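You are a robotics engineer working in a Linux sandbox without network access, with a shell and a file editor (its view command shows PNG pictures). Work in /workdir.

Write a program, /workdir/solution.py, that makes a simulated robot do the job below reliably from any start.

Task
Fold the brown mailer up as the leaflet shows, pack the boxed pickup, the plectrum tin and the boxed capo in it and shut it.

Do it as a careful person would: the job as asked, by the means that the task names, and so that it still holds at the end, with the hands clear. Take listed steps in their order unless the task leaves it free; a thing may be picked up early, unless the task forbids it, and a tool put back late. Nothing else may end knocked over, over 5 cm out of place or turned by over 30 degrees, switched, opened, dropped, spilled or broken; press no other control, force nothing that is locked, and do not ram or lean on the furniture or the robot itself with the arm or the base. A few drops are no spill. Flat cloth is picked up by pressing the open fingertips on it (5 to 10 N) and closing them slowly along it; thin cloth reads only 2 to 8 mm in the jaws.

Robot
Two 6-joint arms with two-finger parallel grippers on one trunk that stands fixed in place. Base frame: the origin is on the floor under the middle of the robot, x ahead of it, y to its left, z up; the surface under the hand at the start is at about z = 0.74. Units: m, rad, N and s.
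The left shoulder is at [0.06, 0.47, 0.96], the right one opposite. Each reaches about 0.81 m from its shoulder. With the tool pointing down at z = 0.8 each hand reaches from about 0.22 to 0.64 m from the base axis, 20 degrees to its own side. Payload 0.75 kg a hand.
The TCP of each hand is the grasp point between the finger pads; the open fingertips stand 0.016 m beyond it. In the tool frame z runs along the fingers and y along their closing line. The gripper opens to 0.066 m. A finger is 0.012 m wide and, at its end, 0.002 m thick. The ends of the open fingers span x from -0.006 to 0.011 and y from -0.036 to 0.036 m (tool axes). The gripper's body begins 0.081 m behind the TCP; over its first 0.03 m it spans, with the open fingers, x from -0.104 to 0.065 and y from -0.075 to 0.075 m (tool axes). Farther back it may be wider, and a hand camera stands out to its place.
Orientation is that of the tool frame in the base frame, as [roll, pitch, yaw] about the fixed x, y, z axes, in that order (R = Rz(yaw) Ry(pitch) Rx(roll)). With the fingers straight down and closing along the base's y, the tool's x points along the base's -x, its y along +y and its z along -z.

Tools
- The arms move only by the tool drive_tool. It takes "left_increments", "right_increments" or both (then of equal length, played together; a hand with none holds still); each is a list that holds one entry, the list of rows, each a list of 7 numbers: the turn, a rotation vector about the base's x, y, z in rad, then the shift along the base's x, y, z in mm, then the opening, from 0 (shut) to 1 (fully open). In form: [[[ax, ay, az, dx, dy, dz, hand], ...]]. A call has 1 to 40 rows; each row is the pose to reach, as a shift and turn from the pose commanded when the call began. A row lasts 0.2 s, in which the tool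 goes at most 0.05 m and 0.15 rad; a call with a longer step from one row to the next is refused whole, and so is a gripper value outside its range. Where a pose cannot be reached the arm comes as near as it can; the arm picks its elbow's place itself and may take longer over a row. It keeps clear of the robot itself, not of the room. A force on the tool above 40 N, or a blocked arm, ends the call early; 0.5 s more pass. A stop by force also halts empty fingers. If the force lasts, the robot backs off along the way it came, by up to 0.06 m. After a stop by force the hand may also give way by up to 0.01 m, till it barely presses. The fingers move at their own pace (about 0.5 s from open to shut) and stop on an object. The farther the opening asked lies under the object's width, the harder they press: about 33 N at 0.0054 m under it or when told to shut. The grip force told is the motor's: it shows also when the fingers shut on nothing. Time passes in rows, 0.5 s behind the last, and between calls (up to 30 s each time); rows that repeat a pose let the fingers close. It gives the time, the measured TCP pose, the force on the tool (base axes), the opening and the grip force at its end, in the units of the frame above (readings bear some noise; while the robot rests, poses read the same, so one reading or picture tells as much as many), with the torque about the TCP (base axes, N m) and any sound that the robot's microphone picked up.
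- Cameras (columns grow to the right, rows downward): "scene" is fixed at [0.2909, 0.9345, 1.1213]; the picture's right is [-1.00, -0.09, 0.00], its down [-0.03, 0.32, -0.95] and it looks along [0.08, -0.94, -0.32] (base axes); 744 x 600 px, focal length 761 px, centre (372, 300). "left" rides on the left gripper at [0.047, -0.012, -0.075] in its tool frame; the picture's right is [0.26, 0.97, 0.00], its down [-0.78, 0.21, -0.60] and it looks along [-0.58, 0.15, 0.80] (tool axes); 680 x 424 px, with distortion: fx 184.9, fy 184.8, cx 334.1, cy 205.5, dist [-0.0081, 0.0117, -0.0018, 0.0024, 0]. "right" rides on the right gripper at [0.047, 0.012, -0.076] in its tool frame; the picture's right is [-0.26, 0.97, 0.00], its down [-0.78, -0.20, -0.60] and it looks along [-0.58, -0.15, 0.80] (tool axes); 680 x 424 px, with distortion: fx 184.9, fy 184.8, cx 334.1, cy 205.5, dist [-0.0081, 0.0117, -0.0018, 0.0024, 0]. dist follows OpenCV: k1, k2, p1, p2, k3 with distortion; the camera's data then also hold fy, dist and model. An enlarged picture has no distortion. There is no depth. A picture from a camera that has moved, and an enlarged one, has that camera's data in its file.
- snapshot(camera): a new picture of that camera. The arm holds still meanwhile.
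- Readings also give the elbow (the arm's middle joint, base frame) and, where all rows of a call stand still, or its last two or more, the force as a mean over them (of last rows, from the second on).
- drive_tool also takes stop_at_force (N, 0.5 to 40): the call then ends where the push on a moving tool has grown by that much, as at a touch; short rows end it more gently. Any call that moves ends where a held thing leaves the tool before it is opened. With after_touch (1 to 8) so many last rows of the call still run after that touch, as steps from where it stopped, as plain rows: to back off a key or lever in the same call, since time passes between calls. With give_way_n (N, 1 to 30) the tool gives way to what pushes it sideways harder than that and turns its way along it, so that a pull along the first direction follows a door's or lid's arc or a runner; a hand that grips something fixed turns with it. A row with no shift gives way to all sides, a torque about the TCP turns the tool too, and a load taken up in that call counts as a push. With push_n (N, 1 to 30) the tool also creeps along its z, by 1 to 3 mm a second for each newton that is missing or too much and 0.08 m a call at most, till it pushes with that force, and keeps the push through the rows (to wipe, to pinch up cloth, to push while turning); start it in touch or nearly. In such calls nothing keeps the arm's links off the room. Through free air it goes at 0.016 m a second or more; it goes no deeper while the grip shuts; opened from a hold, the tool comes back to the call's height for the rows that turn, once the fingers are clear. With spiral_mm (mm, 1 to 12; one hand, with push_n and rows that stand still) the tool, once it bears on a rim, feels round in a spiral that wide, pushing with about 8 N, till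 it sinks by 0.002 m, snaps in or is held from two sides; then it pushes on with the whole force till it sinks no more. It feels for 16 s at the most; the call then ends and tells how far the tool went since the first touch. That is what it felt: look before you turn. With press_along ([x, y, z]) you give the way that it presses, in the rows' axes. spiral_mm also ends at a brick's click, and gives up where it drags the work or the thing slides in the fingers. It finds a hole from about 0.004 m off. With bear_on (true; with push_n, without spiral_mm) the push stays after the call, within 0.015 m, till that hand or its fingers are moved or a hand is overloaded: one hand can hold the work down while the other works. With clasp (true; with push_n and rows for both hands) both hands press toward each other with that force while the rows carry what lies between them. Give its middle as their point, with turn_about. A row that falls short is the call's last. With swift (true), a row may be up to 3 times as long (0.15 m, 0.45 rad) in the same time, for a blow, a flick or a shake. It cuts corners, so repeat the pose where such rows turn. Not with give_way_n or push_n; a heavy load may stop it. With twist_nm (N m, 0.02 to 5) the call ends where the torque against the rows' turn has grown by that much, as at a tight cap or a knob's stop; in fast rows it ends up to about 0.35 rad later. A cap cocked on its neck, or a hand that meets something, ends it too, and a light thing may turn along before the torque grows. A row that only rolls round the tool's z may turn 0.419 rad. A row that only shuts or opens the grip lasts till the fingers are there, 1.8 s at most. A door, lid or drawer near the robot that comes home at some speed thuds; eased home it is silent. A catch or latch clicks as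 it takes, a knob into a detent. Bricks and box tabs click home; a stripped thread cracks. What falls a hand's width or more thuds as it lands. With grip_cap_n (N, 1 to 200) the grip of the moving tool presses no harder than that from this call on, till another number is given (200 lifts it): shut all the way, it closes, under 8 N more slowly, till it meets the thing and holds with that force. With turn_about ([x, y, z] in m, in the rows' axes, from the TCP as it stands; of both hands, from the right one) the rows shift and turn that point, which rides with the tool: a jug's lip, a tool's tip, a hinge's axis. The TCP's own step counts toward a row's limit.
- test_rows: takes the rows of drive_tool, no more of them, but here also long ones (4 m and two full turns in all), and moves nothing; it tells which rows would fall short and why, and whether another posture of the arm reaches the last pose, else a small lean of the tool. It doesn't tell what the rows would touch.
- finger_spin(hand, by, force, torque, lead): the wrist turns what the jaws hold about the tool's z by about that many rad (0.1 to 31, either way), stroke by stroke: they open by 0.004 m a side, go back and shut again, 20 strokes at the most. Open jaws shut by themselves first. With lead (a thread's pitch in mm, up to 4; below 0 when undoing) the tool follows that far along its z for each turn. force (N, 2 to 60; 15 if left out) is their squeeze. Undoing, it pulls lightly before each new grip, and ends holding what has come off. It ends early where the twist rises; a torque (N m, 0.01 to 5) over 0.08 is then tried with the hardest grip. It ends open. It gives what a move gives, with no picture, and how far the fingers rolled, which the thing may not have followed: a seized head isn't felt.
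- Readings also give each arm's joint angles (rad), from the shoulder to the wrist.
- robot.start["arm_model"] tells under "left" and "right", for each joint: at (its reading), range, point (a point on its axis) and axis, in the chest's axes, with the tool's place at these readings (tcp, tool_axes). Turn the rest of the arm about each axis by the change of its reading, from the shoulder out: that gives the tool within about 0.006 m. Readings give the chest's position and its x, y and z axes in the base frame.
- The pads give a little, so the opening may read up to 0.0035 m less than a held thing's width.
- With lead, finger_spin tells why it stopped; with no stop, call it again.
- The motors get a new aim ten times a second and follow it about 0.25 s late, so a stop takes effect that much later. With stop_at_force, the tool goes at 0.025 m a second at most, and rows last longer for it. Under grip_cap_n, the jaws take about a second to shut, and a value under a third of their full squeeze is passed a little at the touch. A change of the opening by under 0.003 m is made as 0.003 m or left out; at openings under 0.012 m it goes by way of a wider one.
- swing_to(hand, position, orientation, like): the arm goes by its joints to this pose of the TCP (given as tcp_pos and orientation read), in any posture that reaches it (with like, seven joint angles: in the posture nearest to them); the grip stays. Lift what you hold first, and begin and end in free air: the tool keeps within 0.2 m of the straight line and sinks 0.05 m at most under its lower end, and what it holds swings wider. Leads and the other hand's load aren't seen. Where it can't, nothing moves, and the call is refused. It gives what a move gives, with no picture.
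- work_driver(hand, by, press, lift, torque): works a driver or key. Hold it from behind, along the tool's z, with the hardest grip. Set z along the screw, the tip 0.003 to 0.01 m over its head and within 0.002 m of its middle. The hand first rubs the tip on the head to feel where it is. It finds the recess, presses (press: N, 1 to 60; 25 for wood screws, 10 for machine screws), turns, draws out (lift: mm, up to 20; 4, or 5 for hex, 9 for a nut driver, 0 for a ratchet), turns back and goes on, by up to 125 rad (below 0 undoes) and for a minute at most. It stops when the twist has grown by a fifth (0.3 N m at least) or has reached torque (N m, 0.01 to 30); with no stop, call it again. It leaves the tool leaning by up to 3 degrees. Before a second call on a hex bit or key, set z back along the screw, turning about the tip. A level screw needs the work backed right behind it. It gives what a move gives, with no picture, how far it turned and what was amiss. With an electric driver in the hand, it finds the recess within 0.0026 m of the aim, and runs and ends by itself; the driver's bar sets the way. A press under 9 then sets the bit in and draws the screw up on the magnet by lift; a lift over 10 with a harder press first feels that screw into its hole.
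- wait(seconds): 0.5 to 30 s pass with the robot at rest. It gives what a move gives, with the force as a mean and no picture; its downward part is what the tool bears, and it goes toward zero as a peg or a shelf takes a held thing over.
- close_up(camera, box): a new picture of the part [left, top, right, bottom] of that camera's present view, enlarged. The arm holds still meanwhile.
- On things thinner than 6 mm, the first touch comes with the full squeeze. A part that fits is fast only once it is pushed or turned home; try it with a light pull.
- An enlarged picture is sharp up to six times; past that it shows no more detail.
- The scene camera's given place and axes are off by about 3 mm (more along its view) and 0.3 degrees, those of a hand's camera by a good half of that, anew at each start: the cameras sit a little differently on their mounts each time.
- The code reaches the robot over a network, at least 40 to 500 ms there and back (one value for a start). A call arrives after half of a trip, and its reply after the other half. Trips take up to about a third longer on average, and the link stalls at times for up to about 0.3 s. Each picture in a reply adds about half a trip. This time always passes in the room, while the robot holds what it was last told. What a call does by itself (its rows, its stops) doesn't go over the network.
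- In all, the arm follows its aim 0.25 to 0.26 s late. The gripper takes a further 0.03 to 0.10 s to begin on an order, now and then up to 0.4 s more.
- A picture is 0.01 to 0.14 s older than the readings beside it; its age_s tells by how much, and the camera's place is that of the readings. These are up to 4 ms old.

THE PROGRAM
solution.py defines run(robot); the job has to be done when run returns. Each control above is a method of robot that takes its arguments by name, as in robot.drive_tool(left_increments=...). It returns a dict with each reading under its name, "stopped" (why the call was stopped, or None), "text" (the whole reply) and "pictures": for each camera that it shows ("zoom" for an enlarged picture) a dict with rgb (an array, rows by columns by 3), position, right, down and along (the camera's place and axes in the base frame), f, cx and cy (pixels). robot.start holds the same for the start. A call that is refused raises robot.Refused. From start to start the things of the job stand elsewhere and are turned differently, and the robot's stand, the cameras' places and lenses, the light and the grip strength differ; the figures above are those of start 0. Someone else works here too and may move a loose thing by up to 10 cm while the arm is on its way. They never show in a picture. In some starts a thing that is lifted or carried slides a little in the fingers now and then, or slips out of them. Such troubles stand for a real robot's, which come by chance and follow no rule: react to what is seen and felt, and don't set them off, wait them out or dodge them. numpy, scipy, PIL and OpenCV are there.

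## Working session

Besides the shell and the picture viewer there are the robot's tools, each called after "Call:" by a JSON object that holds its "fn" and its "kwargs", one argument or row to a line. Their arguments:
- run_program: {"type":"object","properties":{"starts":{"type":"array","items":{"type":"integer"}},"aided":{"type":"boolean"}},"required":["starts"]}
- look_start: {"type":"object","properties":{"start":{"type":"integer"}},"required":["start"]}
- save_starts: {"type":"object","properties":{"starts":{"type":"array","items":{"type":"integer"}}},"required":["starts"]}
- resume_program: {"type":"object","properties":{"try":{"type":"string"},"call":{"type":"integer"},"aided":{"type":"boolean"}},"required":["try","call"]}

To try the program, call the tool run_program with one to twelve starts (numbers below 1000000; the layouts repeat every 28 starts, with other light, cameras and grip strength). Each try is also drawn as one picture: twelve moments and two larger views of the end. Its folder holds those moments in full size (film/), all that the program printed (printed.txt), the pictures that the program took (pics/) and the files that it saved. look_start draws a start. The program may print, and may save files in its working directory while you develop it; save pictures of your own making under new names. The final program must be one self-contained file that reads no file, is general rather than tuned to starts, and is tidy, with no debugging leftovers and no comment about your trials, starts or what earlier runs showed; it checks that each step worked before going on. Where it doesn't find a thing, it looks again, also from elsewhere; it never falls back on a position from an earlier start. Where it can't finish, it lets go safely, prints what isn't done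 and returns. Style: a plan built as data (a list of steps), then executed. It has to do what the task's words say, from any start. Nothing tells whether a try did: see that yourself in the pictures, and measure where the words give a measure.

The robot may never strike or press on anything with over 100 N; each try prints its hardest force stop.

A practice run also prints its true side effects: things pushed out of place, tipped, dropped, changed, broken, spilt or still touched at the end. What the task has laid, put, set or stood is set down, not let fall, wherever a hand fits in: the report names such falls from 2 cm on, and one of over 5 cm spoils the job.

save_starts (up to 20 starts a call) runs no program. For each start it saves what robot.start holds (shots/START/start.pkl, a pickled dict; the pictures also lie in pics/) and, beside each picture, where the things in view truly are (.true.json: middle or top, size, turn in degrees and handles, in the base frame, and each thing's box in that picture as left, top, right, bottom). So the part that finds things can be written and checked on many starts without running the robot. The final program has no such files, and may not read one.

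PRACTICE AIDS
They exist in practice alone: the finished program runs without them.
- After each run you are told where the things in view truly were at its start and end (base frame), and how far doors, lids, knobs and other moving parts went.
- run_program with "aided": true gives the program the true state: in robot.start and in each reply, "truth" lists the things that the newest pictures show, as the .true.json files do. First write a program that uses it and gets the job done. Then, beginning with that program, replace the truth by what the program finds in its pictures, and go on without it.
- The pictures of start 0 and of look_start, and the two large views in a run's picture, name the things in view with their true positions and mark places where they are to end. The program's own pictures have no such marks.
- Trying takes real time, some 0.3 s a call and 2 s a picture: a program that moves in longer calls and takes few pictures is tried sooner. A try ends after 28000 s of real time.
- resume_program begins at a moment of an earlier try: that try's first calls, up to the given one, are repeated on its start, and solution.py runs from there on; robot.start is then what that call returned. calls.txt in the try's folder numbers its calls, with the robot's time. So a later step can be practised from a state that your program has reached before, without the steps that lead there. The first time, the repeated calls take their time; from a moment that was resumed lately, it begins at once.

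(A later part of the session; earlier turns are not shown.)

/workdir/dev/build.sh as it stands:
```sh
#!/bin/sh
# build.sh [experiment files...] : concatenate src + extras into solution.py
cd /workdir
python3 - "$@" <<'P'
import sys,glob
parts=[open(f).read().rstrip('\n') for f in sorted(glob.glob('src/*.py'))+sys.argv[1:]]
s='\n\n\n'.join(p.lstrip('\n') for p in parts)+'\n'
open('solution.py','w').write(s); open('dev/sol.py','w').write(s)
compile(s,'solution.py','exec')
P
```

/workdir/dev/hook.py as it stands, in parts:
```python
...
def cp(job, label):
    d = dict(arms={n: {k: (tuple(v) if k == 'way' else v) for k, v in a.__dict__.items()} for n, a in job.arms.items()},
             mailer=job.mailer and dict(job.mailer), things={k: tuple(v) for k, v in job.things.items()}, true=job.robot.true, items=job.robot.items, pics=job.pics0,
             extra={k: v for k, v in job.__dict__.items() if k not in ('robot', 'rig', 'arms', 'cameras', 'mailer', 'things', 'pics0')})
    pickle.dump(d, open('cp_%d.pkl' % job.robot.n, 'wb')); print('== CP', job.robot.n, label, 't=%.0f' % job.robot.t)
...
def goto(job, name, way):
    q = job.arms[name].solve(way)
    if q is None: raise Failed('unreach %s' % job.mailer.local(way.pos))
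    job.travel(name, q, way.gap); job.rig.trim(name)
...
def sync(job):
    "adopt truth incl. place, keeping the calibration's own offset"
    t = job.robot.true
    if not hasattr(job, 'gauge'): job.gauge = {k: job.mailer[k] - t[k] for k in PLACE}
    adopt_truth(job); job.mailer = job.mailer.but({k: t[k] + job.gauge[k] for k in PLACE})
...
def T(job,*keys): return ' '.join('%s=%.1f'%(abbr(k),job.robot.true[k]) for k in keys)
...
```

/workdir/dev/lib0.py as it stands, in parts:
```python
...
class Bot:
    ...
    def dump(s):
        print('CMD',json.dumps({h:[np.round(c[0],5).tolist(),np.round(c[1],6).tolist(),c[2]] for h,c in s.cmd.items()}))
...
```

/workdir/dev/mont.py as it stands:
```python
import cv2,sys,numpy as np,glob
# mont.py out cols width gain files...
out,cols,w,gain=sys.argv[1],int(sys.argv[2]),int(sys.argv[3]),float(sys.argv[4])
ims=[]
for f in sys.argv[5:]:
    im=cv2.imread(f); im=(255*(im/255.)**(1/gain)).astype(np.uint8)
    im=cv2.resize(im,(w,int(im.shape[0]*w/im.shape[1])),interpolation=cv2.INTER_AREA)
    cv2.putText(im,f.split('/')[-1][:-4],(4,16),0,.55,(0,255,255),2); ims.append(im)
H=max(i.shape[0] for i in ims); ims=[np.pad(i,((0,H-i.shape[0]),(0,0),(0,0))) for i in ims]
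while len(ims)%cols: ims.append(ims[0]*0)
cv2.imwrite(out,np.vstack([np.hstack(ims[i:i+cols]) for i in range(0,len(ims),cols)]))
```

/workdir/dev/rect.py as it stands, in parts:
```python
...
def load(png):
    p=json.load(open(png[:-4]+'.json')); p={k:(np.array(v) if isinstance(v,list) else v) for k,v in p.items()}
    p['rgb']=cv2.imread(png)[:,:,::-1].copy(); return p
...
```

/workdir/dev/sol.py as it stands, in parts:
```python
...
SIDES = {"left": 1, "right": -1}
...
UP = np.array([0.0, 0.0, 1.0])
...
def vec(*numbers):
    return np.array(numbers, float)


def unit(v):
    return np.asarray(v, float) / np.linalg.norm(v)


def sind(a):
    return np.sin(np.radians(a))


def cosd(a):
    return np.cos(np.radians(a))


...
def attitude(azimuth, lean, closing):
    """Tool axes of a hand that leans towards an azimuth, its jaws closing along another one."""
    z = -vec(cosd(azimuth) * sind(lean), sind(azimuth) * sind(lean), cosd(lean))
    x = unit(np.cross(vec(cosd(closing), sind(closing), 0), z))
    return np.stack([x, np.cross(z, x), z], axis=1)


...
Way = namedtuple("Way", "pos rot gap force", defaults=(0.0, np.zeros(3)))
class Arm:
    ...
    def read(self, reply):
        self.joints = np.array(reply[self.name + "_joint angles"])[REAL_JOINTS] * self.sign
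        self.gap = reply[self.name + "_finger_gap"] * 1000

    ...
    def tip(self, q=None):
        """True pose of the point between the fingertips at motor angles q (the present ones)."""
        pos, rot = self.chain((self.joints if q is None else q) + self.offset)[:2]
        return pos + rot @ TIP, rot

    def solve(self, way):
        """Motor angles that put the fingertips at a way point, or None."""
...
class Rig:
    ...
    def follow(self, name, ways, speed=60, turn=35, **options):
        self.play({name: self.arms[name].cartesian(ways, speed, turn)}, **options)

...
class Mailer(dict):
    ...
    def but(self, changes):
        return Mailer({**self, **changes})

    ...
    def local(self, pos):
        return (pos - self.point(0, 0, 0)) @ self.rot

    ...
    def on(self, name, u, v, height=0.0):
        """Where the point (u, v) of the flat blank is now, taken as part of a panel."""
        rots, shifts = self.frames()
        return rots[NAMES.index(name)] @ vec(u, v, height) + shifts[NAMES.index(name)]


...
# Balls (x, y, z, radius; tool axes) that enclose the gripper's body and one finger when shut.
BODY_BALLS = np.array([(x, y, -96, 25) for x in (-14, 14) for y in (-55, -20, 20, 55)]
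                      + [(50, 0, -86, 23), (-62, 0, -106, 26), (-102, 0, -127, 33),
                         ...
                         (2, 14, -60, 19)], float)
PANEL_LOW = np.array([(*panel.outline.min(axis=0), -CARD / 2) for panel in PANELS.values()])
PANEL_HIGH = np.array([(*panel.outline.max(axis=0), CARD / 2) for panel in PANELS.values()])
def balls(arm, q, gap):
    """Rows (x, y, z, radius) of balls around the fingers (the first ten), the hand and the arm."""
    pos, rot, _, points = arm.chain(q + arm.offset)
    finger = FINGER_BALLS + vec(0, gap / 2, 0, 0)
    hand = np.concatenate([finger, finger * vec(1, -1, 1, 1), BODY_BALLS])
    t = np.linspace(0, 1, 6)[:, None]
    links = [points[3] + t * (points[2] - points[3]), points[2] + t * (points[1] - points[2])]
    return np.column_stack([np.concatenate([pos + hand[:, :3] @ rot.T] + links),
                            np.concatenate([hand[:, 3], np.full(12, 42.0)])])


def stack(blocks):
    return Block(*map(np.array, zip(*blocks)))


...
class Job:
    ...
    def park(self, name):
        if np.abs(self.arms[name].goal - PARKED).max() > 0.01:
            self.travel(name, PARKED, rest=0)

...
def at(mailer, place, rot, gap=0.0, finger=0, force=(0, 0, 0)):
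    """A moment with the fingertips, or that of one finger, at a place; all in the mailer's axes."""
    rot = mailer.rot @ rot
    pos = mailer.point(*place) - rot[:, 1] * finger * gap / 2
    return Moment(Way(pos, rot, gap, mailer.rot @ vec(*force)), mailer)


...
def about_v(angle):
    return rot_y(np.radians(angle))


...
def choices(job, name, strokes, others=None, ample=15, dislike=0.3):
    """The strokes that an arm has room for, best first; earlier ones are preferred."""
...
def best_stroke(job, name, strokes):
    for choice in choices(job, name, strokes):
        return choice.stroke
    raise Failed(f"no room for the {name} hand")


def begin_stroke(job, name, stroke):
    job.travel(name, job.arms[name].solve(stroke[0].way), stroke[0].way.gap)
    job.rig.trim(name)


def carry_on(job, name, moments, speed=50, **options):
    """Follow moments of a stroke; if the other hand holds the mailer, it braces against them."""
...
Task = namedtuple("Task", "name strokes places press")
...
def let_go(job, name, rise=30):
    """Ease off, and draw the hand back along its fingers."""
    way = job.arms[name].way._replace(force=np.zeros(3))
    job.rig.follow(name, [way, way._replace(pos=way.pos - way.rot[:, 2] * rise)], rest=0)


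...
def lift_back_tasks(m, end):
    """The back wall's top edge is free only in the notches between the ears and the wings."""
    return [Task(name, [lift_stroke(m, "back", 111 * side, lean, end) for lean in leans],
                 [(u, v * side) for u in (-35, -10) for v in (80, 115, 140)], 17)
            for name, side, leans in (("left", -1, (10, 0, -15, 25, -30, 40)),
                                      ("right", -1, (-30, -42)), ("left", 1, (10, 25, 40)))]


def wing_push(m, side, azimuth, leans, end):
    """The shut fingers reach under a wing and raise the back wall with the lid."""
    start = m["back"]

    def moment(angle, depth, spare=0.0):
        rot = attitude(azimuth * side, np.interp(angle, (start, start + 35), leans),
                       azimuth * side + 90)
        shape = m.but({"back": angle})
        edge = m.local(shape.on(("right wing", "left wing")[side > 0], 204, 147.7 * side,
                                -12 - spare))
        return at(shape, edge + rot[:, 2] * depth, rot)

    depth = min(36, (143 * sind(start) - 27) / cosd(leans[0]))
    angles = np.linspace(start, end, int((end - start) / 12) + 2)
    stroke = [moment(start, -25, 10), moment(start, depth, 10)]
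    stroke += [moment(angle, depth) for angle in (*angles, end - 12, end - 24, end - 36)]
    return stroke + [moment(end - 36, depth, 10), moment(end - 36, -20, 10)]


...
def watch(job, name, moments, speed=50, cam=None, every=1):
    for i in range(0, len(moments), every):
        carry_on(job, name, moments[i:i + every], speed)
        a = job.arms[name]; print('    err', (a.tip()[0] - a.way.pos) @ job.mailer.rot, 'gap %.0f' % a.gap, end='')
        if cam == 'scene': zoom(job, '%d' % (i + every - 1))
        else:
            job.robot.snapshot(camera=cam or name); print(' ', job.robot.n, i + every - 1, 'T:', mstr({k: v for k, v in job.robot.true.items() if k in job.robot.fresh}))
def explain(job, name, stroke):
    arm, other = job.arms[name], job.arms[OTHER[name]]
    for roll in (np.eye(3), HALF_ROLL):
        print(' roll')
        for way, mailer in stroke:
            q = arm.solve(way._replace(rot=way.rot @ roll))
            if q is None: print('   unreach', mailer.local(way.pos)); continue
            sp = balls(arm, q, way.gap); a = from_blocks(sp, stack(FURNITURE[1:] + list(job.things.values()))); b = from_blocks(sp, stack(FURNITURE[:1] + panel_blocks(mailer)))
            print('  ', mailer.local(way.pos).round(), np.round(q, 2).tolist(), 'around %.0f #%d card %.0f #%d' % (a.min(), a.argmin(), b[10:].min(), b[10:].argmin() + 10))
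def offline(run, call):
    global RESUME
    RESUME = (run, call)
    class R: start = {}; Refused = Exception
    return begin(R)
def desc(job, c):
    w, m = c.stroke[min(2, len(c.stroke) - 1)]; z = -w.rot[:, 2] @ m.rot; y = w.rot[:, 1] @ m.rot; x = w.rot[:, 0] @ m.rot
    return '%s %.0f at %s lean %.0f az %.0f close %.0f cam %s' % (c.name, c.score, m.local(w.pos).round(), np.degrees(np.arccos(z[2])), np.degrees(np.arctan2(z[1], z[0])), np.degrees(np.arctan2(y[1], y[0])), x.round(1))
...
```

```bash
cd /workdir && python3 dev/mont.py dev/m.png 2 900 1.4 $(ls runs/024_start2/pics/*zoom.png | head -4); head -c 1500 runs/005*/printed.txt
```

```text
 l p [0.3498 0.4032 0.8606] err [-3.5 -0.6  5. ] [-0.8  0.7  0.8] F [-6.4, -3.2, 2.1] gap 0.066
 r p [0.3042 0.0896 0.8284] err [-5.5 -5.4 -3.3] [-2.5  0.4 -0.4] F [-3.5, -9.3, 3.2] gap 0.0
 l p [0.3483 0.4037 0.7779] err [-5.  -0.1 12.3] [-1.7  1.1  0.9] F [-9.5, 1.9, 22.8] gap 0.0637
 r p [0.3107 0.1017 0.7629] err [ 1.   6.7 23.2] [ 0.5 -0.7  0.1] F [-5.8, -10.3, 20.0] gap 0.0
    M[0.323, 0.155, 0.741] y-97.0 t0 LIW=0 ROW=0 LWT=0 FW=0 RFE=0 RWT=0 BW=0 RBE=0 LOW=0 RIW=0 LFE=0
255 [ -5.2 266.9   3. ] [-7.1, 16.9, 25.8]
    M[0.323, 0.155, 0.741] y-97.0 t0 LIW=0 ROW=0 LWT=0 FW=0 RFE=0 RWT=0 BW=0 RBE=0 LOW=0 RIW=0 LFE=0
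240 [  2.2 260.    3. ] [-2.5, 17.3, 24.0]
    M[0.324, 0.155, 0.741] y-97.0 t0 LIW=0 LWT=0 ROW=0 LOW=0 FW=0 RFE=0 RWT=0 BW=0 RBE=0 LFE=0 RIW=0
230 [ 12.  258.2   3. ] [2.0, 21.0, 21.4]
    M[0.324, 0.155, 0.741] y-97.0 t0 LIW=-0 LWT=0 ROW=0 LOW=-0 FW=0 RFE=0 RWT=0 BW=0 RBE=0 LBE=0 RIW=-0
220 [ 15.7 253.5   3. ] [4.9, 23.5, 19.1]
    M[0.324, 0.15, 0.741] y-97.0 t0 LIW=0 LWT=0 ROW=0 LOW=0 FW=0 BW=-0 RFE=0 RWT=0 RBE=0 LBE=0 RIW=-0
220 5 [  6.  246.4   4.9] [7.0, 18.4, -6.5]
    M[0.323, 0.144, 0.741] y-96.0 t0 LIW=0 LWT=0 ROW=0 LOW=-0 FW=0 BW=0 RFE=0 RBE=0 RWT=0 LBE=0 LFE=0
220 20 [  5.5 243.6  21.5] [7.2, 16.3, -3.7]
    M[0.323, 0.144, 0.741] y-95.0 t0 LIW=8 LWT=6 ROW=0 FW=0 BW=0 LOW=-0 RFE=0 RBE=0 RWT=0 LBE=0 LFE=0
210 30 [  6.3 239.8  32.3] [3.5, 21.7, 1.5]
    M[0.323, 0.144, 0.741] y-96.0 t0 LIW=13 LWT=10 ROW=0 FW=0 BW=0 LOW=-0 RFE=0 RBE=0 RWT=0 LBE=0 LFE
```

View /workdir/dev/m.png

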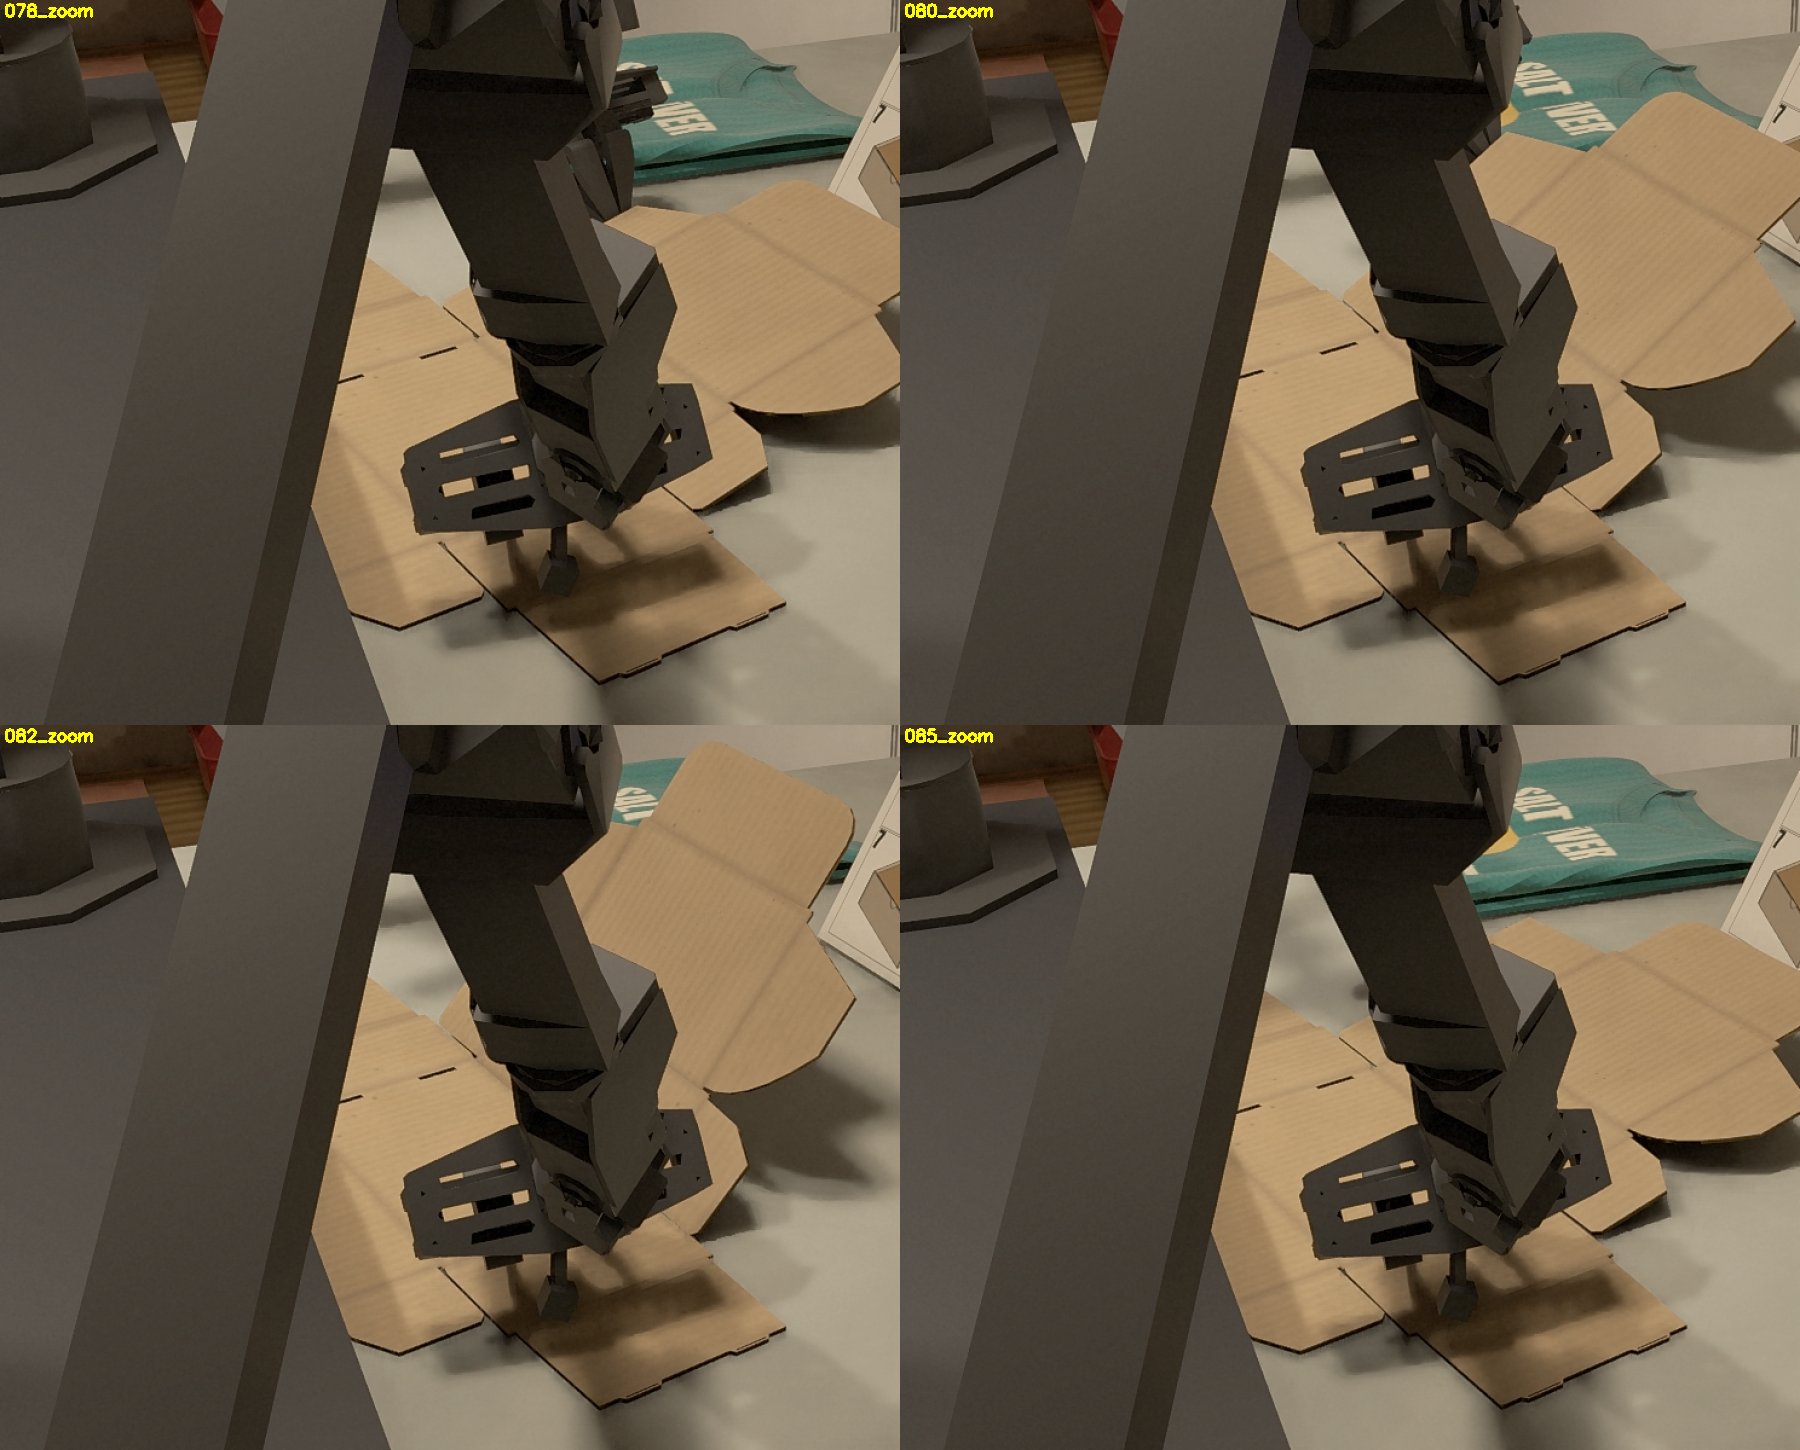

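```bash
cd /workdir && cat > dev/x.py <<'E'
RESUME = ('024_start2',49)
def experiment(job):
    m=job.mailer; st=best_stroke(job,'left',lift_back_tasks(m,54)[0].strokes); begin_stroke(job,'left',st)
    def show(tag):
        job.robot.snapshot(camera='left'); print('  ',job.robot.n,tag,T(job,'x','y','yaw','back','right back ear','lid'))
    carry_on(job,'left',st[1:8],35); show('top'); job.robot.wait(seconds=15); show('held')
    for i in range(8,12): carry_on(job,'left',st[i:i+1],20); show(i)
    job.robot.wait(seconds=15); show('15 s'); sync(job); cp(job,'lifted')
    job.park('left'); let_go(job,'right'); job.park('right')
    p=job.pics0['pictures']['scene']; out=[]
    for closing,gap in ((90,0),(0,0),(0,66)):
        w=Way(vec(420,-200,930),attitude(0,0,closing),gap); goto(job,'right',w); job.rig.follow('right',[w],rest=4)
        pos,rot=job.arms['right'].tip(); d=(pos+UP*90)/1000-p['position']; z=d@p['along']
        x=p['f']*(d@p['right'])/z+p['cx']; y=p['f']*(d@p['down'])/z+p['cy']; h=.135*p['f']/z
        r=job.robot.close_up(camera='scene',box=[int(max(0,x-h*1.24)),int(max(0,y-h)),int(min(744,x+h*1.24)),int(min(600,y+h))])
        out.append((r['pictures']['zoom'],pos,rot))
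    pickle.dump(out,open('fing.pkl','wb'))
E
sh dev/build.sh dev/hook.py dev/x.py; grep -n "LIW" runs/005*/printed.txt | cut -c1-90 | tail -14; tail -32 runs/005*/calls.txt | tr '\n' ';'
```

```text
5:    M[0.323, 0.155, 0.741] y-97.0 t0 LIW=0 ROW=0 LWT=0 FW=0 RFE=0 RWT=0 BW=0 RBE=0 LOW=0
7:    M[0.323, 0.155, 0.741] y-97.0 t0 LIW=0 ROW=0 LWT=0 FW=0 RFE=0 RWT=0 BW=0 RBE=0 LOW=0
9:    M[0.324, 0.155, 0.741] y-97.0 t0 LIW=0 LWT=0 ROW=0 LOW=0 FW=0 RFE=0 RWT=0 BW=0 RBE=0
11:    M[0.324, 0.155, 0.741] y-97.0 t0 LIW=-0 LWT=0 ROW=0 LOW=-0 FW=0 RFE=0 RWT=0 BW=0 RB
13:    M[0.324, 0.15, 0.741] y-97.0 t0 LIW=0 LWT=0 ROW=0 LOW=0 FW=0 BW=-0 RFE=0 RWT=0 RBE=
15:    M[0.323, 0.144, 0.741] y-96.0 t0 LIW=0 LWT=0 ROW=0 LOW=-0 FW=0 BW=0 RFE=0 RBE=0 RWT
17:    M[0.323, 0.144, 0.741] y-95.0 t0 LIW=8 LWT=6 ROW=0 FW=0 BW=0 LOW=-0 RFE=0 RBE=0 RWT
19:    M[0.323, 0.144, 0.741] y-96.0 t0 LIW=13 LWT=10 ROW=0 FW=0 BW=0 LOW=-0 RFE=0 RBE=0 R
21:    M[0.324, 0.141, 0.741] y-96.0 t0 LIW=53 ROW=0 LWT=0 FW=0 BW=0 LOW=-0 RFE=0 RBE=0 RW
23:    M[0.324, 0.141, 0.741] y-96.0 t0 ROW=0 LIW=34 FW=0 BW=0 LWT=0 LOW=0 RFE=0 RBE=0 RWT
1 3.8 s drive_tool;2 6.2 s drive_tool;3 6.3 s close_up;4 7.5 s drive_tool;5 7.6 s close_up;6 8.8 s drive_tool;7 8.9 s close_up;8 10.1 s drive_tool;9 10.2 s close_up;10 11.2 s drive_tool;11 11.3 s close_up;12 12.7 s drive_tool;13 12.8 s close_up;14 14.2 s drive_tool;15 14.3 s close_up;16 15.6 s drive_tool;17 15.6 s close_up;18 17.6 s drive_tool;19 17.6 s close_up;20 19.9 s drive_tool;21 19.9 s close_up;
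```

Call:
{"fn": "resume_program", "kwargs": {
  "try": "024_start2",
  "call": 49,
  "aided": true
}}

```text
start 2: the program ran to its end; ended at 199 s after 31 calls; force stops 0; side effects: none; picture: runs/025_start2/film.png
truly, at the start (base frame, m): brown mailer middle [0.307, 0.152, 0.741], turned -79.0 degrees; boxed pickup middle [0.437, -0.263, 0.758], turned -101.0 degrees; brown mailer inside top [0.311, 0.153, 0.743], turned -79.0 degrees; plectrum tin middle [0.358, -0.243, 0.756], turned -110.0 degrees; boxed capo middle [0.282, -0.224, 0.756], turned -99.0 degrees; brown mailer back wall middle [0.402, 0.17, 0.741], turned to -0.0 degrees (shut 90.0, open 0.0); brown mailer right outer wall middle [0.331, 0.021, 0.741], turned to 0.0 degrees (shut 90.0, open 0.0); brown mailer right back ear middle [0.423, 0.049, 0.741], turned to 0.0 degrees (shut 90.0, open 0.0); brown mailer right wall top middle [0.338, -0.018, 0.741], turned to 0.0 degrees (shut 90.0, open 0.0); brown mailer front wall middle [0.212, 0.135, 0.741], turned to 0.0 degrees (shut 90.0, open 0.0); brown mailer right front ear middle [0.235, 0.014, 0.741], turned to -0.0 degrees (shut 90.0, open 0.0); brown mailer right inner wall middle [0.345, -0.055, 0.741], turned to 0.0 degrees (shut 90.0, open 0.0); brown mailer lid middle [0.496, 0.188, 0.741], turned to -0.0 degrees (shut 90.0, open 0.0); brown mailer right lid wing middle [0.517, 0.076, 0.741], turned to 0.0 degrees (shut 90.0, open 0.0); brown mailer left outer wall middle [0.282, 0.284, 0.741], turned to 0.0 degrees (shut 90.0, open 0.0); brown mailer left back ear middle [0.378, 0.29, 0.741], turned to 0.0 degrees (shut 90.0, open 0.0)
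truly, at the end (base frame, m): brown mailer middle [0.289, 0.153, 0.742], turned -78.0 degrees; boxed pickup middle [0.437, -0.263, 0.758], turned -101.0 degrees; brown mailer inside top [0.293, 0.154, 0.743], turned -78.0 degrees; plectrum tin middle [0.358, -0.243, 0.756], turned -110.0 degrees; boxed capo middle [0.282, -0.224, 0.756], turned -99.0 degrees; order board middle [0.362, -0.244, 0.744], turned -104.0 degrees; brown mailer right inner wall middle [0.335, -0.053, 0.742], turned to -0.0 degrees (shut 90.0, open 0.0); brown mailer right wall top middle [0.326, -0.016, 0.742], turned to -0.0 degrees (shut 90.0, open 0.0); brown mailer right back ear middle [0.407, 0.053, 0.753], turned to 1.1 degrees (shut 90.0, open 0.0); brown mailer right outer wall middle [0.318, 0.022, 0.742], turned to 0.0 degrees (shut 90.0, open 0.0); brown mailer right lid wing middle [0.495, 0.082, 0.784], turned to -1.5 degrees (shut 90.0, open 0.0); brown mailer right front ear middle [0.222, 0.013, 0.742], turned to 0.4 degrees (shut 90.0, open 0.0); brown mailer back wall middle [0.382, 0.173, 0.753], turned to 19.6 degrees (shut 90.0, open 0.0); brown mailer lid middle [0.47, 0.193, 0.784], turned to -0.9 degrees (shut 90.0, open 0.0)
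truly, parts that move: brown mailer back wall turns from 90 (shut) to 0 (open) degrees: -0 at the start, -0 to 50.2 on the way, 19.6 at the end; brown mailer right outer wall turns from 90 (shut) to 0 (open) degrees: 0 at the start, 0 to 0.1 on the way, 0 at the end; brown mailer right back ear turns from 90 (shut) to 0 (open) degrees: 0 at the start, 0 to 13.2 on the way, 1.1 at the end; brown mailer right wall top turns from 90 (shut) to 0 (open) degrees: 0 at the start, 0 to 0 on the way, -0 at the end; brown mailer front wall turns from 90 (shut) to 0 (open) degrees: 0 at the start, 0 to 0 on the way, 0 at the end; brown mailer right front ear turns from 90 (shut) to 0 (open) degrees: -0 at the start, -0 to 0.4 on the way, 0.4 at the end; brown mailer right inner wall turns from 90 (shut) to 0 (open) degrees: 0 at the start, 0 to 0 on the way, -0 at the end; brown mailer lid turns from 90 (shut) to 0 (open) degrees: -0 at the start, -0.9 to -0 on the way, -0.9 at the end
   53 top x=290.0 y=147.0 yaw=14.0 back=48.6 RBE=12.1 lid=-0.9
   55 held x=290.0 y=147.0 yaw=14.0 back=50.2 RBE=13.2 lid=-0.9
   57 8 x=290.0 y=147.0 yaw=14.0 back=33.7 RBE=7.6 lid=-0.9
   59 9 x=290.0 y=147.0 yaw=14.0 back=20.7 RBE=3.6 lid=-0.9
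   61 10 x=290.0 y=147.0 yaw=14.0 back=19.2 RBE=1.1 lid=-0.9
   63 11 x=290.0 y=147.0 yaw=14.0 back=19.1 RBE=1.1 lid=-0.9
   65 15 s x=290.0 y=147.0 yaw=14.0 back=19.1 RBE=1.1 lid=-0.9
== CP 65 lifted t=168
```

```bash
cd /workdir && cat > dev/fing.py <<'E'
import pickle,numpy as np,cv2
out=pickle.load(open('runs/025_start2/fing.pkl','rb')); ims=[]
for k,(p,pos,rot) in enumerate(out):
    al=np.array(p['along']); ax=0 if k==0 else 1
    a,b=np.meshgrid(np.arange(-130,130,.4),np.arange(-210,20,.4))
    P=(pos+a[...,None]*rot[:,ax]+b[...,None]*rot[:,2])/1000-np.array(p['position'])
    z=P@al; x=p['f']*(P@np.array(p['right']))/z+p['cx']; y=p['f']*(P@np.array(p['down']))/z+p['cy']
    im=cv2.remap(np.ascontiguousarray(p['rgb'][...,::-1]),x.astype('f4'),y.astype('f4'),1); im=(255*(im/255.)**.55).astype('u1')
    for g in range(-120,130,20):
        cv2.line(im,(int((g+130)/.4),0),(int((g+130)/.4),600),(0,255,255),1); cv2.putText(im,str(g),(int((g+130)/.4)+1,12),0,.4,(0,0,255))
    for g in range(-200,20,20):
        cv2.line(im,(0,int((g+210)/.4)),(700,int((g+210)/.4)),(0,255,255),1); cv2.putText(im,str(g),(1,int((g+210)/.4)-2),0,.4,(0,0,255))
    ims.append(im); d=pos/1000-np.array(p['position']); print((d/np.linalg.norm(d))@rot)
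cv2.imwrite('dev/m.png',np.hstack(ims))
E
python3 dev/fing.py
```

```text
[-0.45400431  0.74999461  0.48102824]
[0.74969812 0.45296514 0.48246793]
[0.75201293 0.45110069 0.4806087 ]
```

View /workdir/dev/m.png

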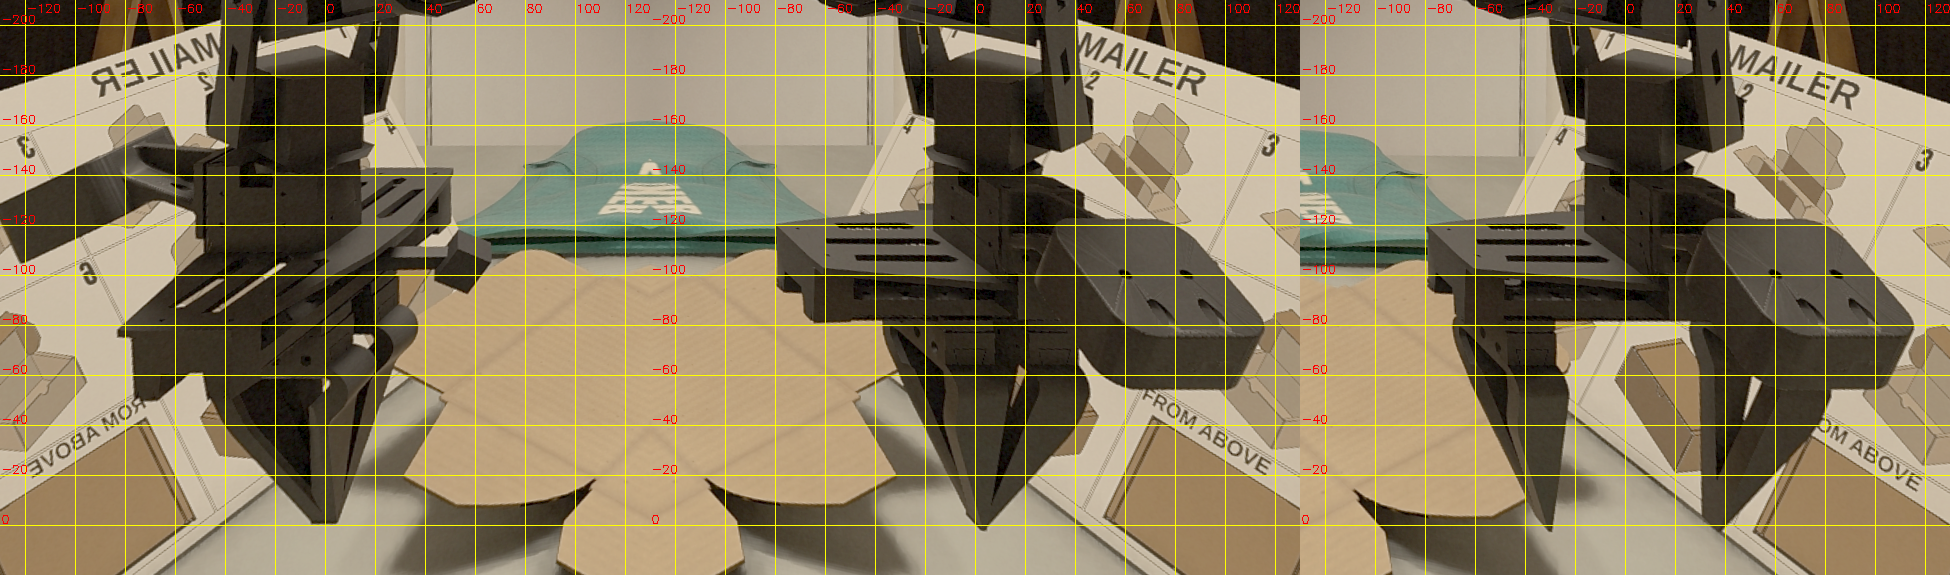

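```bash
cd /workdir && cat > dev/x.py <<'E'
RESUME = ('025_start2',65)
def experiment(job):
    job.park('left'); let_go(job,'right'); job.park('right')
    p=job.pics0['pictures']['scene']; out=[]; c=vec(430,-150,900)
    d=unit(c+UP*40-np.array(p['position'])*1000); z=unit(-UP+d*d[2])
    for ax,gap in ((1,0),(0,0),(0,66)):
        for s in (1,-1):
            rot=np.stack([np.cross(s*d,z),s*d,z],1) if ax else np.stack([s*d,np.cross(z,s*d),z],1)
            w=Way(c,rot,gap); q=job.arms['right'].solve(w)
            if q is not None and (ax or s>0): break
        goto(job,'right',w); job.rig.follow('right',[w],rest=4)
        pos,rot=job.arms['right'].tip(); e=(pos-rot[:,2]*90)/1000-p['position']; zz=e@p['along']
        x=p['f']*(e@p['right'])/zz+p['cx']; y=p['f']*(e@p['down'])/zz+p['cy']; h=.135*p['f']/zz
        r=job.robot.close_up(camera='scene',box=[int(max(0,x-h*1.24)),int(max(0,y-h)),int(min(744,x+h*1.24)),int(min(600,y+h))])
        out.append((r['pictures']['zoom'],pos,rot))
    pickle.dump(out,open('fing.pkl','wb'))
E
sh dev/build.sh dev/hook.py dev/x.py; sed -i 's/025_start2/026_start2/' dev/fing.py
```

```text
(no output)
```

Call:
{"fn": "resume_program", "kwargs": {
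  "try": "025_start2",
  "call": 65
}}

```text
start 2: the program ran to its end; ended at 198 s after 14 calls; force stops 0; side effects: none; picture: runs/026_start2/film.png
truly, at the start (base frame, m): brown mailer middle [0.307, 0.152, 0.741], turned -79.0 degrees; boxed pickup middle [0.437, -0.263, 0.758], turned -101.0 degrees; brown mailer inside top [0.311, 0.153, 0.743], turned -79.0 degrees; plectrum tin middle [0.358, -0.243, 0.756], turned -110.0 degrees; boxed capo middle [0.282, -0.224, 0.756], turned -99.0 degrees; brown mailer back wall middle [0.402, 0.17, 0.741], turned to -0.0 degrees (shut 90.0, open 0.0); brown mailer right outer wall middle [0.331, 0.021, 0.741], turned to 0.0 degrees (shut 90.0, open 0.0); brown mailer right back ear middle [0.423, 0.049, 0.741], turned to 0.0 degrees (shut 90.0, open 0.0); brown mailer right wall top middle [0.338, -0.018, 0.741], turned to 0.0 degrees (shut 90.0, open 0.0); brown mailer front wall middle [0.212, 0.135, 0.741], turned to 0.0 degrees (shut 90.0, open 0.0); brown mailer right front ear middle [0.235, 0.014, 0.741], turned to -0.0 degrees (shut 90.0, open 0.0); brown mailer right inner wall middle [0.345, -0.055, 0.741], turned to 0.0 degrees (shut 90.0, open 0.0); brown mailer lid middle [0.496, 0.188, 0.741], turned to -0.0 degrees (shut 90.0, open 0.0); brown mailer right lid wing middle [0.517, 0.076, 0.741], turned to 0.0 degrees (shut 90.0, open 0.0); brown mailer left outer wall middle [0.282, 0.284, 0.741], turned to 0.0 degrees (shut 90.0, open 0.0); brown mailer left back ear middle [0.378, 0.29, 0.741], turned to 0.0 degrees (shut 90.0, open 0.0)
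truly, at the end (base frame, m): brown mailer middle [0.289, 0.153, 0.742], turned -78.0 degrees; boxed pickup middle [0.437, -0.263, 0.758], turned -101.0 degrees; plectrum tin middle [0.358, -0.243, 0.756], turned -110.0 degrees; boxed capo middle [0.282, -0.224, 0.756], turned -99.0 degrees; order board middle [0.362, -0.244, 0.744], turned -104.0 degrees; brown mailer right inner wall middle [0.334, -0.053, 0.742], turned to -0.0 degrees (shut 90.0, open 0.0); brown mailer right wall top middle [0.326, -0.016, 0.742], turned to -0.0 degrees (shut 90.0, open 0.0); brown mailer right back ear middle [0.407, 0.053, 0.753], turned to 1.1 degrees (shut 90.0, open 0.0); brown mailer right outer wall middle [0.318, 0.022, 0.742], turned to 0.0 degrees (shut 90.0, open 0.0); brown mailer right lid wing middle [0.495, 0.082, 0.783], turned to -1.5 degrees (shut 90.0, open 0.0); brown mailer right front ear middle [0.222, 0.013, 0.742], turned to 0.4 degrees (shut 90.0, open 0.0); brown mailer back wall middle [0.382, 0.174, 0.753], turned to 19.4 degrees (shut 90.0, open 0.0); brown mailer lid middle [0.47, 0.193, 0.784], turned to -0.9 degrees (shut 90.0, open 0.0); brown mailer tuck flap middle [0.555, 0.211, 0.813], turned to -0.0 degrees (shut 90.0, open 0.0); brown mailer front wall middle [0.195, 0.133, 0.742], turned to 0.0 degrees (shut 90.0, open 0.0); mailer leaflet middle [0.748, 0.168, 0.873], turned -82.0 degrees
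truly, parts that move: brown mailer back wall turns from 90 (shut) to 0 (open) degrees: -0 at the start, -0 to 50.2 on the way, 19.4 at the end; brown mailer right outer wall turns from 90 (shut) to 0 (open) degrees: 0 at the start, 0 to 0.1 on the way, 0 at the end; brown mailer right back ear turns from 90 (shut) to 0 (open) degrees: 0 at the start, 0 to 13.2 on the way, 1.1 at the end; brown mailer right wall top turns from 90 (shut) to 0 (open) degrees: 0 at the start, 0 to 0 on the way, -0 at the end; brown mailer front wall turns from 90 (shut) to 0 (open) degrees: 0 at the start, 0 to 0 on the way, 0 at the end; brown mailer right front ear turns from 90 (shut) to 0 (open) degrees: -0 at the start, -0 to 0.4 on the way, 0.4 at the end; brown mailer right inner wall turns from 90 (shut) to 0 (open) degrees: 0 at the start, 0 to 0 on the way, -0 at the end; brown mailer lid turns from 90 (shut) to 0 (open) degrees: -0 at the start, -0.9 to -0 on the way, -0.9 at the end
```

```bash
cd /workdir && python3 dev/fing.py
```

```text
[-0.00177286  0.99893953  0.04600729]
[ 0.99890227 -0.00590397  0.04646935]
[ 0.99891786 -0.0019264   0.04646934]
```

View /workdir/dev/m.png

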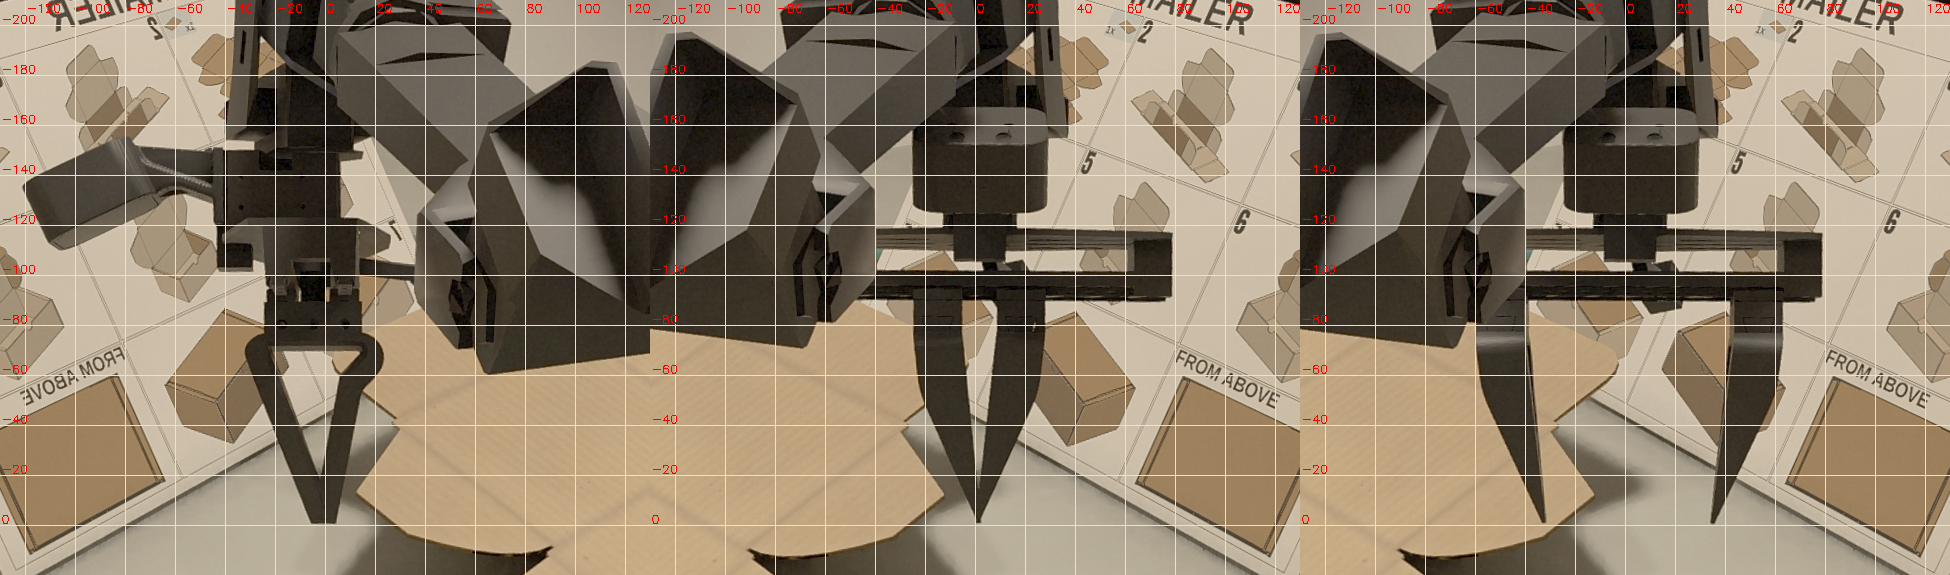

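```bash
cd /workdir
python3 - <<'E'
s=open('src/d_room.py').read()
a=s.index('BODY_BALLS ='); b=s.index('PANEL_LOW')
s=s[:a]+'''BODY_BALLS = np.array([(0, y, -90, 25) for y in (-60, -20, 20, 60)]
                      + [(48, 0, -84, 24), (-45, 0, -110, 24), (-89, 0, -117, 36),
                         (-8, 0, -130, 36), (-4, 0, -185, 42)], float)
FINGER_BALLS = np.array([(3, 1, 11, 5), (2, 4, 0, 8), (-4, 8, -14, 9), (7, 8, -14, 8),
                         (-10, 12, -32, 11), (8, 12, -32, 11), (-14, 16, -52, 14),
                         (13, 16, -52, 14), (-1, 16, -70, 17)], float)
'''+s[b:]
s=s.replace("(the first ten)","(first)")
open('src/d_room.py','w').write(s)
s=open('src/h_fold.py').read()
a=s.index("def wing_push")
s=s[:a]+'''def wing_push(m, side, slant, lean, end):
    """One open finger reaches under a wing and raises the back wall with the lid."""
    start = m["back"]

    def moment(angle, depth, spare=0.0):
        azimuth = (90 - slant) * side
        rot = about_v(-angle) @ attitude(
            azimuth, np.interp(angle, (start + 5, start + 35), (lean, 85)), azimuth)
        shape = m.but({"back": angle})
        edge = m.local(shape.on(("right wing", "left wing")[side > 0], 204, 147.7 * side, -2 - spare))
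        return at(shape, edge + rot[:, 2] * depth, rot, 60.0, 1)

    depth = min(40, (143 * sind(start) - 16) / cosd(lean - start * sind(-slant)))
    angles = np.linspace(start, end, int((end - start) / 12) + 2)
    stroke = [moment(start, -25, 12), moment(start, depth, 10)]
    stroke += [moment(angle, depth) for angle in (*angles, *np.linspace(end, 0.62 * end - 20, 5)[1:])]
    return stroke + [moment(0.62 * end - 20, -20, 10)]


def raise_back_tasks(m, end):
    return [Task(name, [wing_push(m, side, slant, lean, end)
                        for lean in (58, 48) for slant in (20, 0, 40, -20)],
                 [(u, -v * side) for u, v in ((0, 45), (-25, 45), (0, 65), (-25, 65), (-25, 10))], 17)
            for name, side in SIDES.items()]
'''
open('src/h_fold.py','w').write(s)
s=open('dev/hook.py').read().replace("b[10:].min(), b[10:].argmin() + 10","b[18:].min(), b[18:].argmin() + 18")
open('dev/hook.py','w').write(s)
E
cat > dev/x.py <<'E'
RESUME = ('025_start2',65)
def experiment(job):
    for end in (135,125,115,100,80):
        c=choices(job,'left',raise_back_tasks(job.mailer,end)[0].strokes)
        if c: break
    print(end,desc(job,c[0])); st=c[0].stroke; begin_stroke(job,'left',st); watch(job,'left',st[1:],60,'scene',2); sync(job); cp(job,'raised')
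E
sh dev/build.sh dev/hook.py dev/x.py; python3 - <<'E'
import sys; sys.path.insert(0,'/workdir/dev')
from sol import *
job=offline('025_start2',65)
for end in (150,135,125,115,100,80):
    c=choices(job,'left',raise_back_tasks(job.mailer,end)[0].strokes); print(end,[desc(job,x) for x in c[:2]])
explain(job,'left',raise_back_tasks(job.mailer,135)[0].strokes[0])
E
```

```text
150 []
135 []
125 []
115 []
100 ['left 14 at [180. 101.  43.] lean 53 az 83 close -132 cam [ 0.9 -0.3  0.3]']
80 ['left 15 at [180. 101.  43.] lean 53 az 83 close 48 cam [-0.9  0.3 -0.3]', 'left 14 at [180. 101.  43.] lean 53 az 83 close -132 cam [ 0.9 -0.3  0.3]']
 roll
   [190. 153.  71.] [0.15, 0.5, 2.07, -1.26, 1.04, 1.31] around 85 #38 card 65 #21
   [183. 101.  34.] [0.0, 0.61, 2.04, -1.42, 0.94, 1.38] around 85 #38 card 29 #21
   [180. 101.  43.] [-0.0, 0.58, 2.06, -1.41, 0.94, 1.36] around 85 #38 card 37 #20
   [166. 102.  71.] [0.01, 0.49, 2.18, -1.54, 0.97, 1.63] around 85 #38 card 36 #20
   [145. 104.  98.] [0.04, 0.45, 2.26, -1.59, 1.1, 1.88] around 85 #38 card 36 #20
   [118. 108. 118.] [0.07, 0.42, 2.31, -1.56, 1.23, 2.09] around 85 #38 card 36 #20
   [ 93. 108. 127.] [0.04, 0.31, 2.46, -1.66, 1.17, 2.35] around 85 #38 card 36 #20
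   [ 67. 108. 131.] [-0.0, 0.23, 2.61, -1.8, 1.14, 2.63] around 85 #38 card 36 #20
   [ 41. 108. 130.] [-0.07, 0.2, 2.75, -1.99, 1.14, 2.97] around 57 #18 card 36 #20
   [ 16. 108. 123.] [-0.16, 0.25, 2.87, -2.22, 1.22, -2.92] around 30 #16 card 36 #20
   [ -8. 108. 111.] [-0.31, 0.43, 2.96, -2.47, 1.46, -2.52] around -2 #16 card 36 #20
   [-28. 108.  95.] [-0.53, 0.75, 2.99, -2.7, 1.85, -2.2] around -25 #18 card 36 #20
   unreach [-45.4 107.8  75.3]
   [-18. 108. 104.] [-0.4, 0.57, 2.98, -2.58, 1.62, -2.35] around -14 #16 card 36 #20
   [ 18. 108. 124.] [-0.15, 0.24, 2.86, -2.2, 1.21, -2.95] around 32 #18 card 36 #20
   [ 57. 108. 131.] [-0.02, 0.21, 2.66, -1.87, 1.13, 2.76] around 75 #18 card 36 #20
   [ 97. 108. 126.] [0.05, 0.33, 2.44, -1.64, 1.18, 2.31] around 85 #38 card 36 #20
   [111. 164. 142.] [0.26, 0.28, 2.41, -1.42, 1.27, 2.24] around 85 #38 card 91 #20
 roll
   [190. 153.  71.] [0.15, 0.5, 2.09, -1.27, 1.03, -1.81] around 85 #38 card 63 #18
   [183. 101.  34.] [0.0, 0.61, 2.06, -1.44, 0.94, -1.74] around 85 #38 card 26 #22
   [180. 101.  43.] [0.0, 0.58, 2.08, -1.43, 0.94, -1.76] around 85 #38 card 35 #22
   [166. 102.  71.] [0.01, 0.49, 2.2, -1.55, 0.97, -1.49] around 85 #38 card 34 #22
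   [145. 104.  98.] [0.05, 0.46, 2.28, -1.6, 1.1, -1.23] around 85 #38 card 32 #22
   [118. 108. 118.] [0.07, 0.43, 2.33, -1.57, 1.23, -1.02] around 85 #38 card 30 #22
   [ 93. 108. 127.] [0.05, 0.33, 2.47, -1.67, 1.18, -0.76] around 70 #24 card 30 #22
   [ 67. 108. 131.] [0.01, 0.26, 2.61, -1.81, 1.14, -0.47] around 52 #24 card 30 #22
   [ 41. 108. 130.] [-0.05, 0.24, 2.75, -1.99, 1.15, -0.13] around 34 #24 card 30 #22
   [ 16. 108. 123.] [-0.14, 0.29, 2.87, -2.21, 1.25, 0.26] around 18 #24 card 30 #22
   [ -8. 108. 111.] [-0.28, 0.48, 2.95, -2.44, 1.48, 0.66] around -5 #6 card 30 #22
   [-28. 108.  95.] [-0.48, 0.79, 2.97, -2.65, 1.85, 0.98] around -25 #21 card 18 #24
   unreach [-45.4 107.8  75.3]
   [-18. 108. 104.] [-0.36, 0.62, 2.97, -2.54, 1.64, 0.82] around -17 #21 card 26 #24
   [ 18. 108. 124.] [-0.13, 0.29, 2.86, -2.19, 1.23, 0.22] around 19 #24 card 30 #22
   [ 57. 108. 131.] [-0.01, 0.24, 2.67, -1.87, 1.14, -0.35] around 45 #24 card 30 #22
   [ 97. 108. 126.] [0.05, 0.35, 2.45, -1.65, 1.18, -0.81] around 73 #24 card 30 #22
   [111. 164. 142.] [0.27, 0.3, 2.43, -1.42, 1.27, -0.87] around 74 #24 card 74 #24
```

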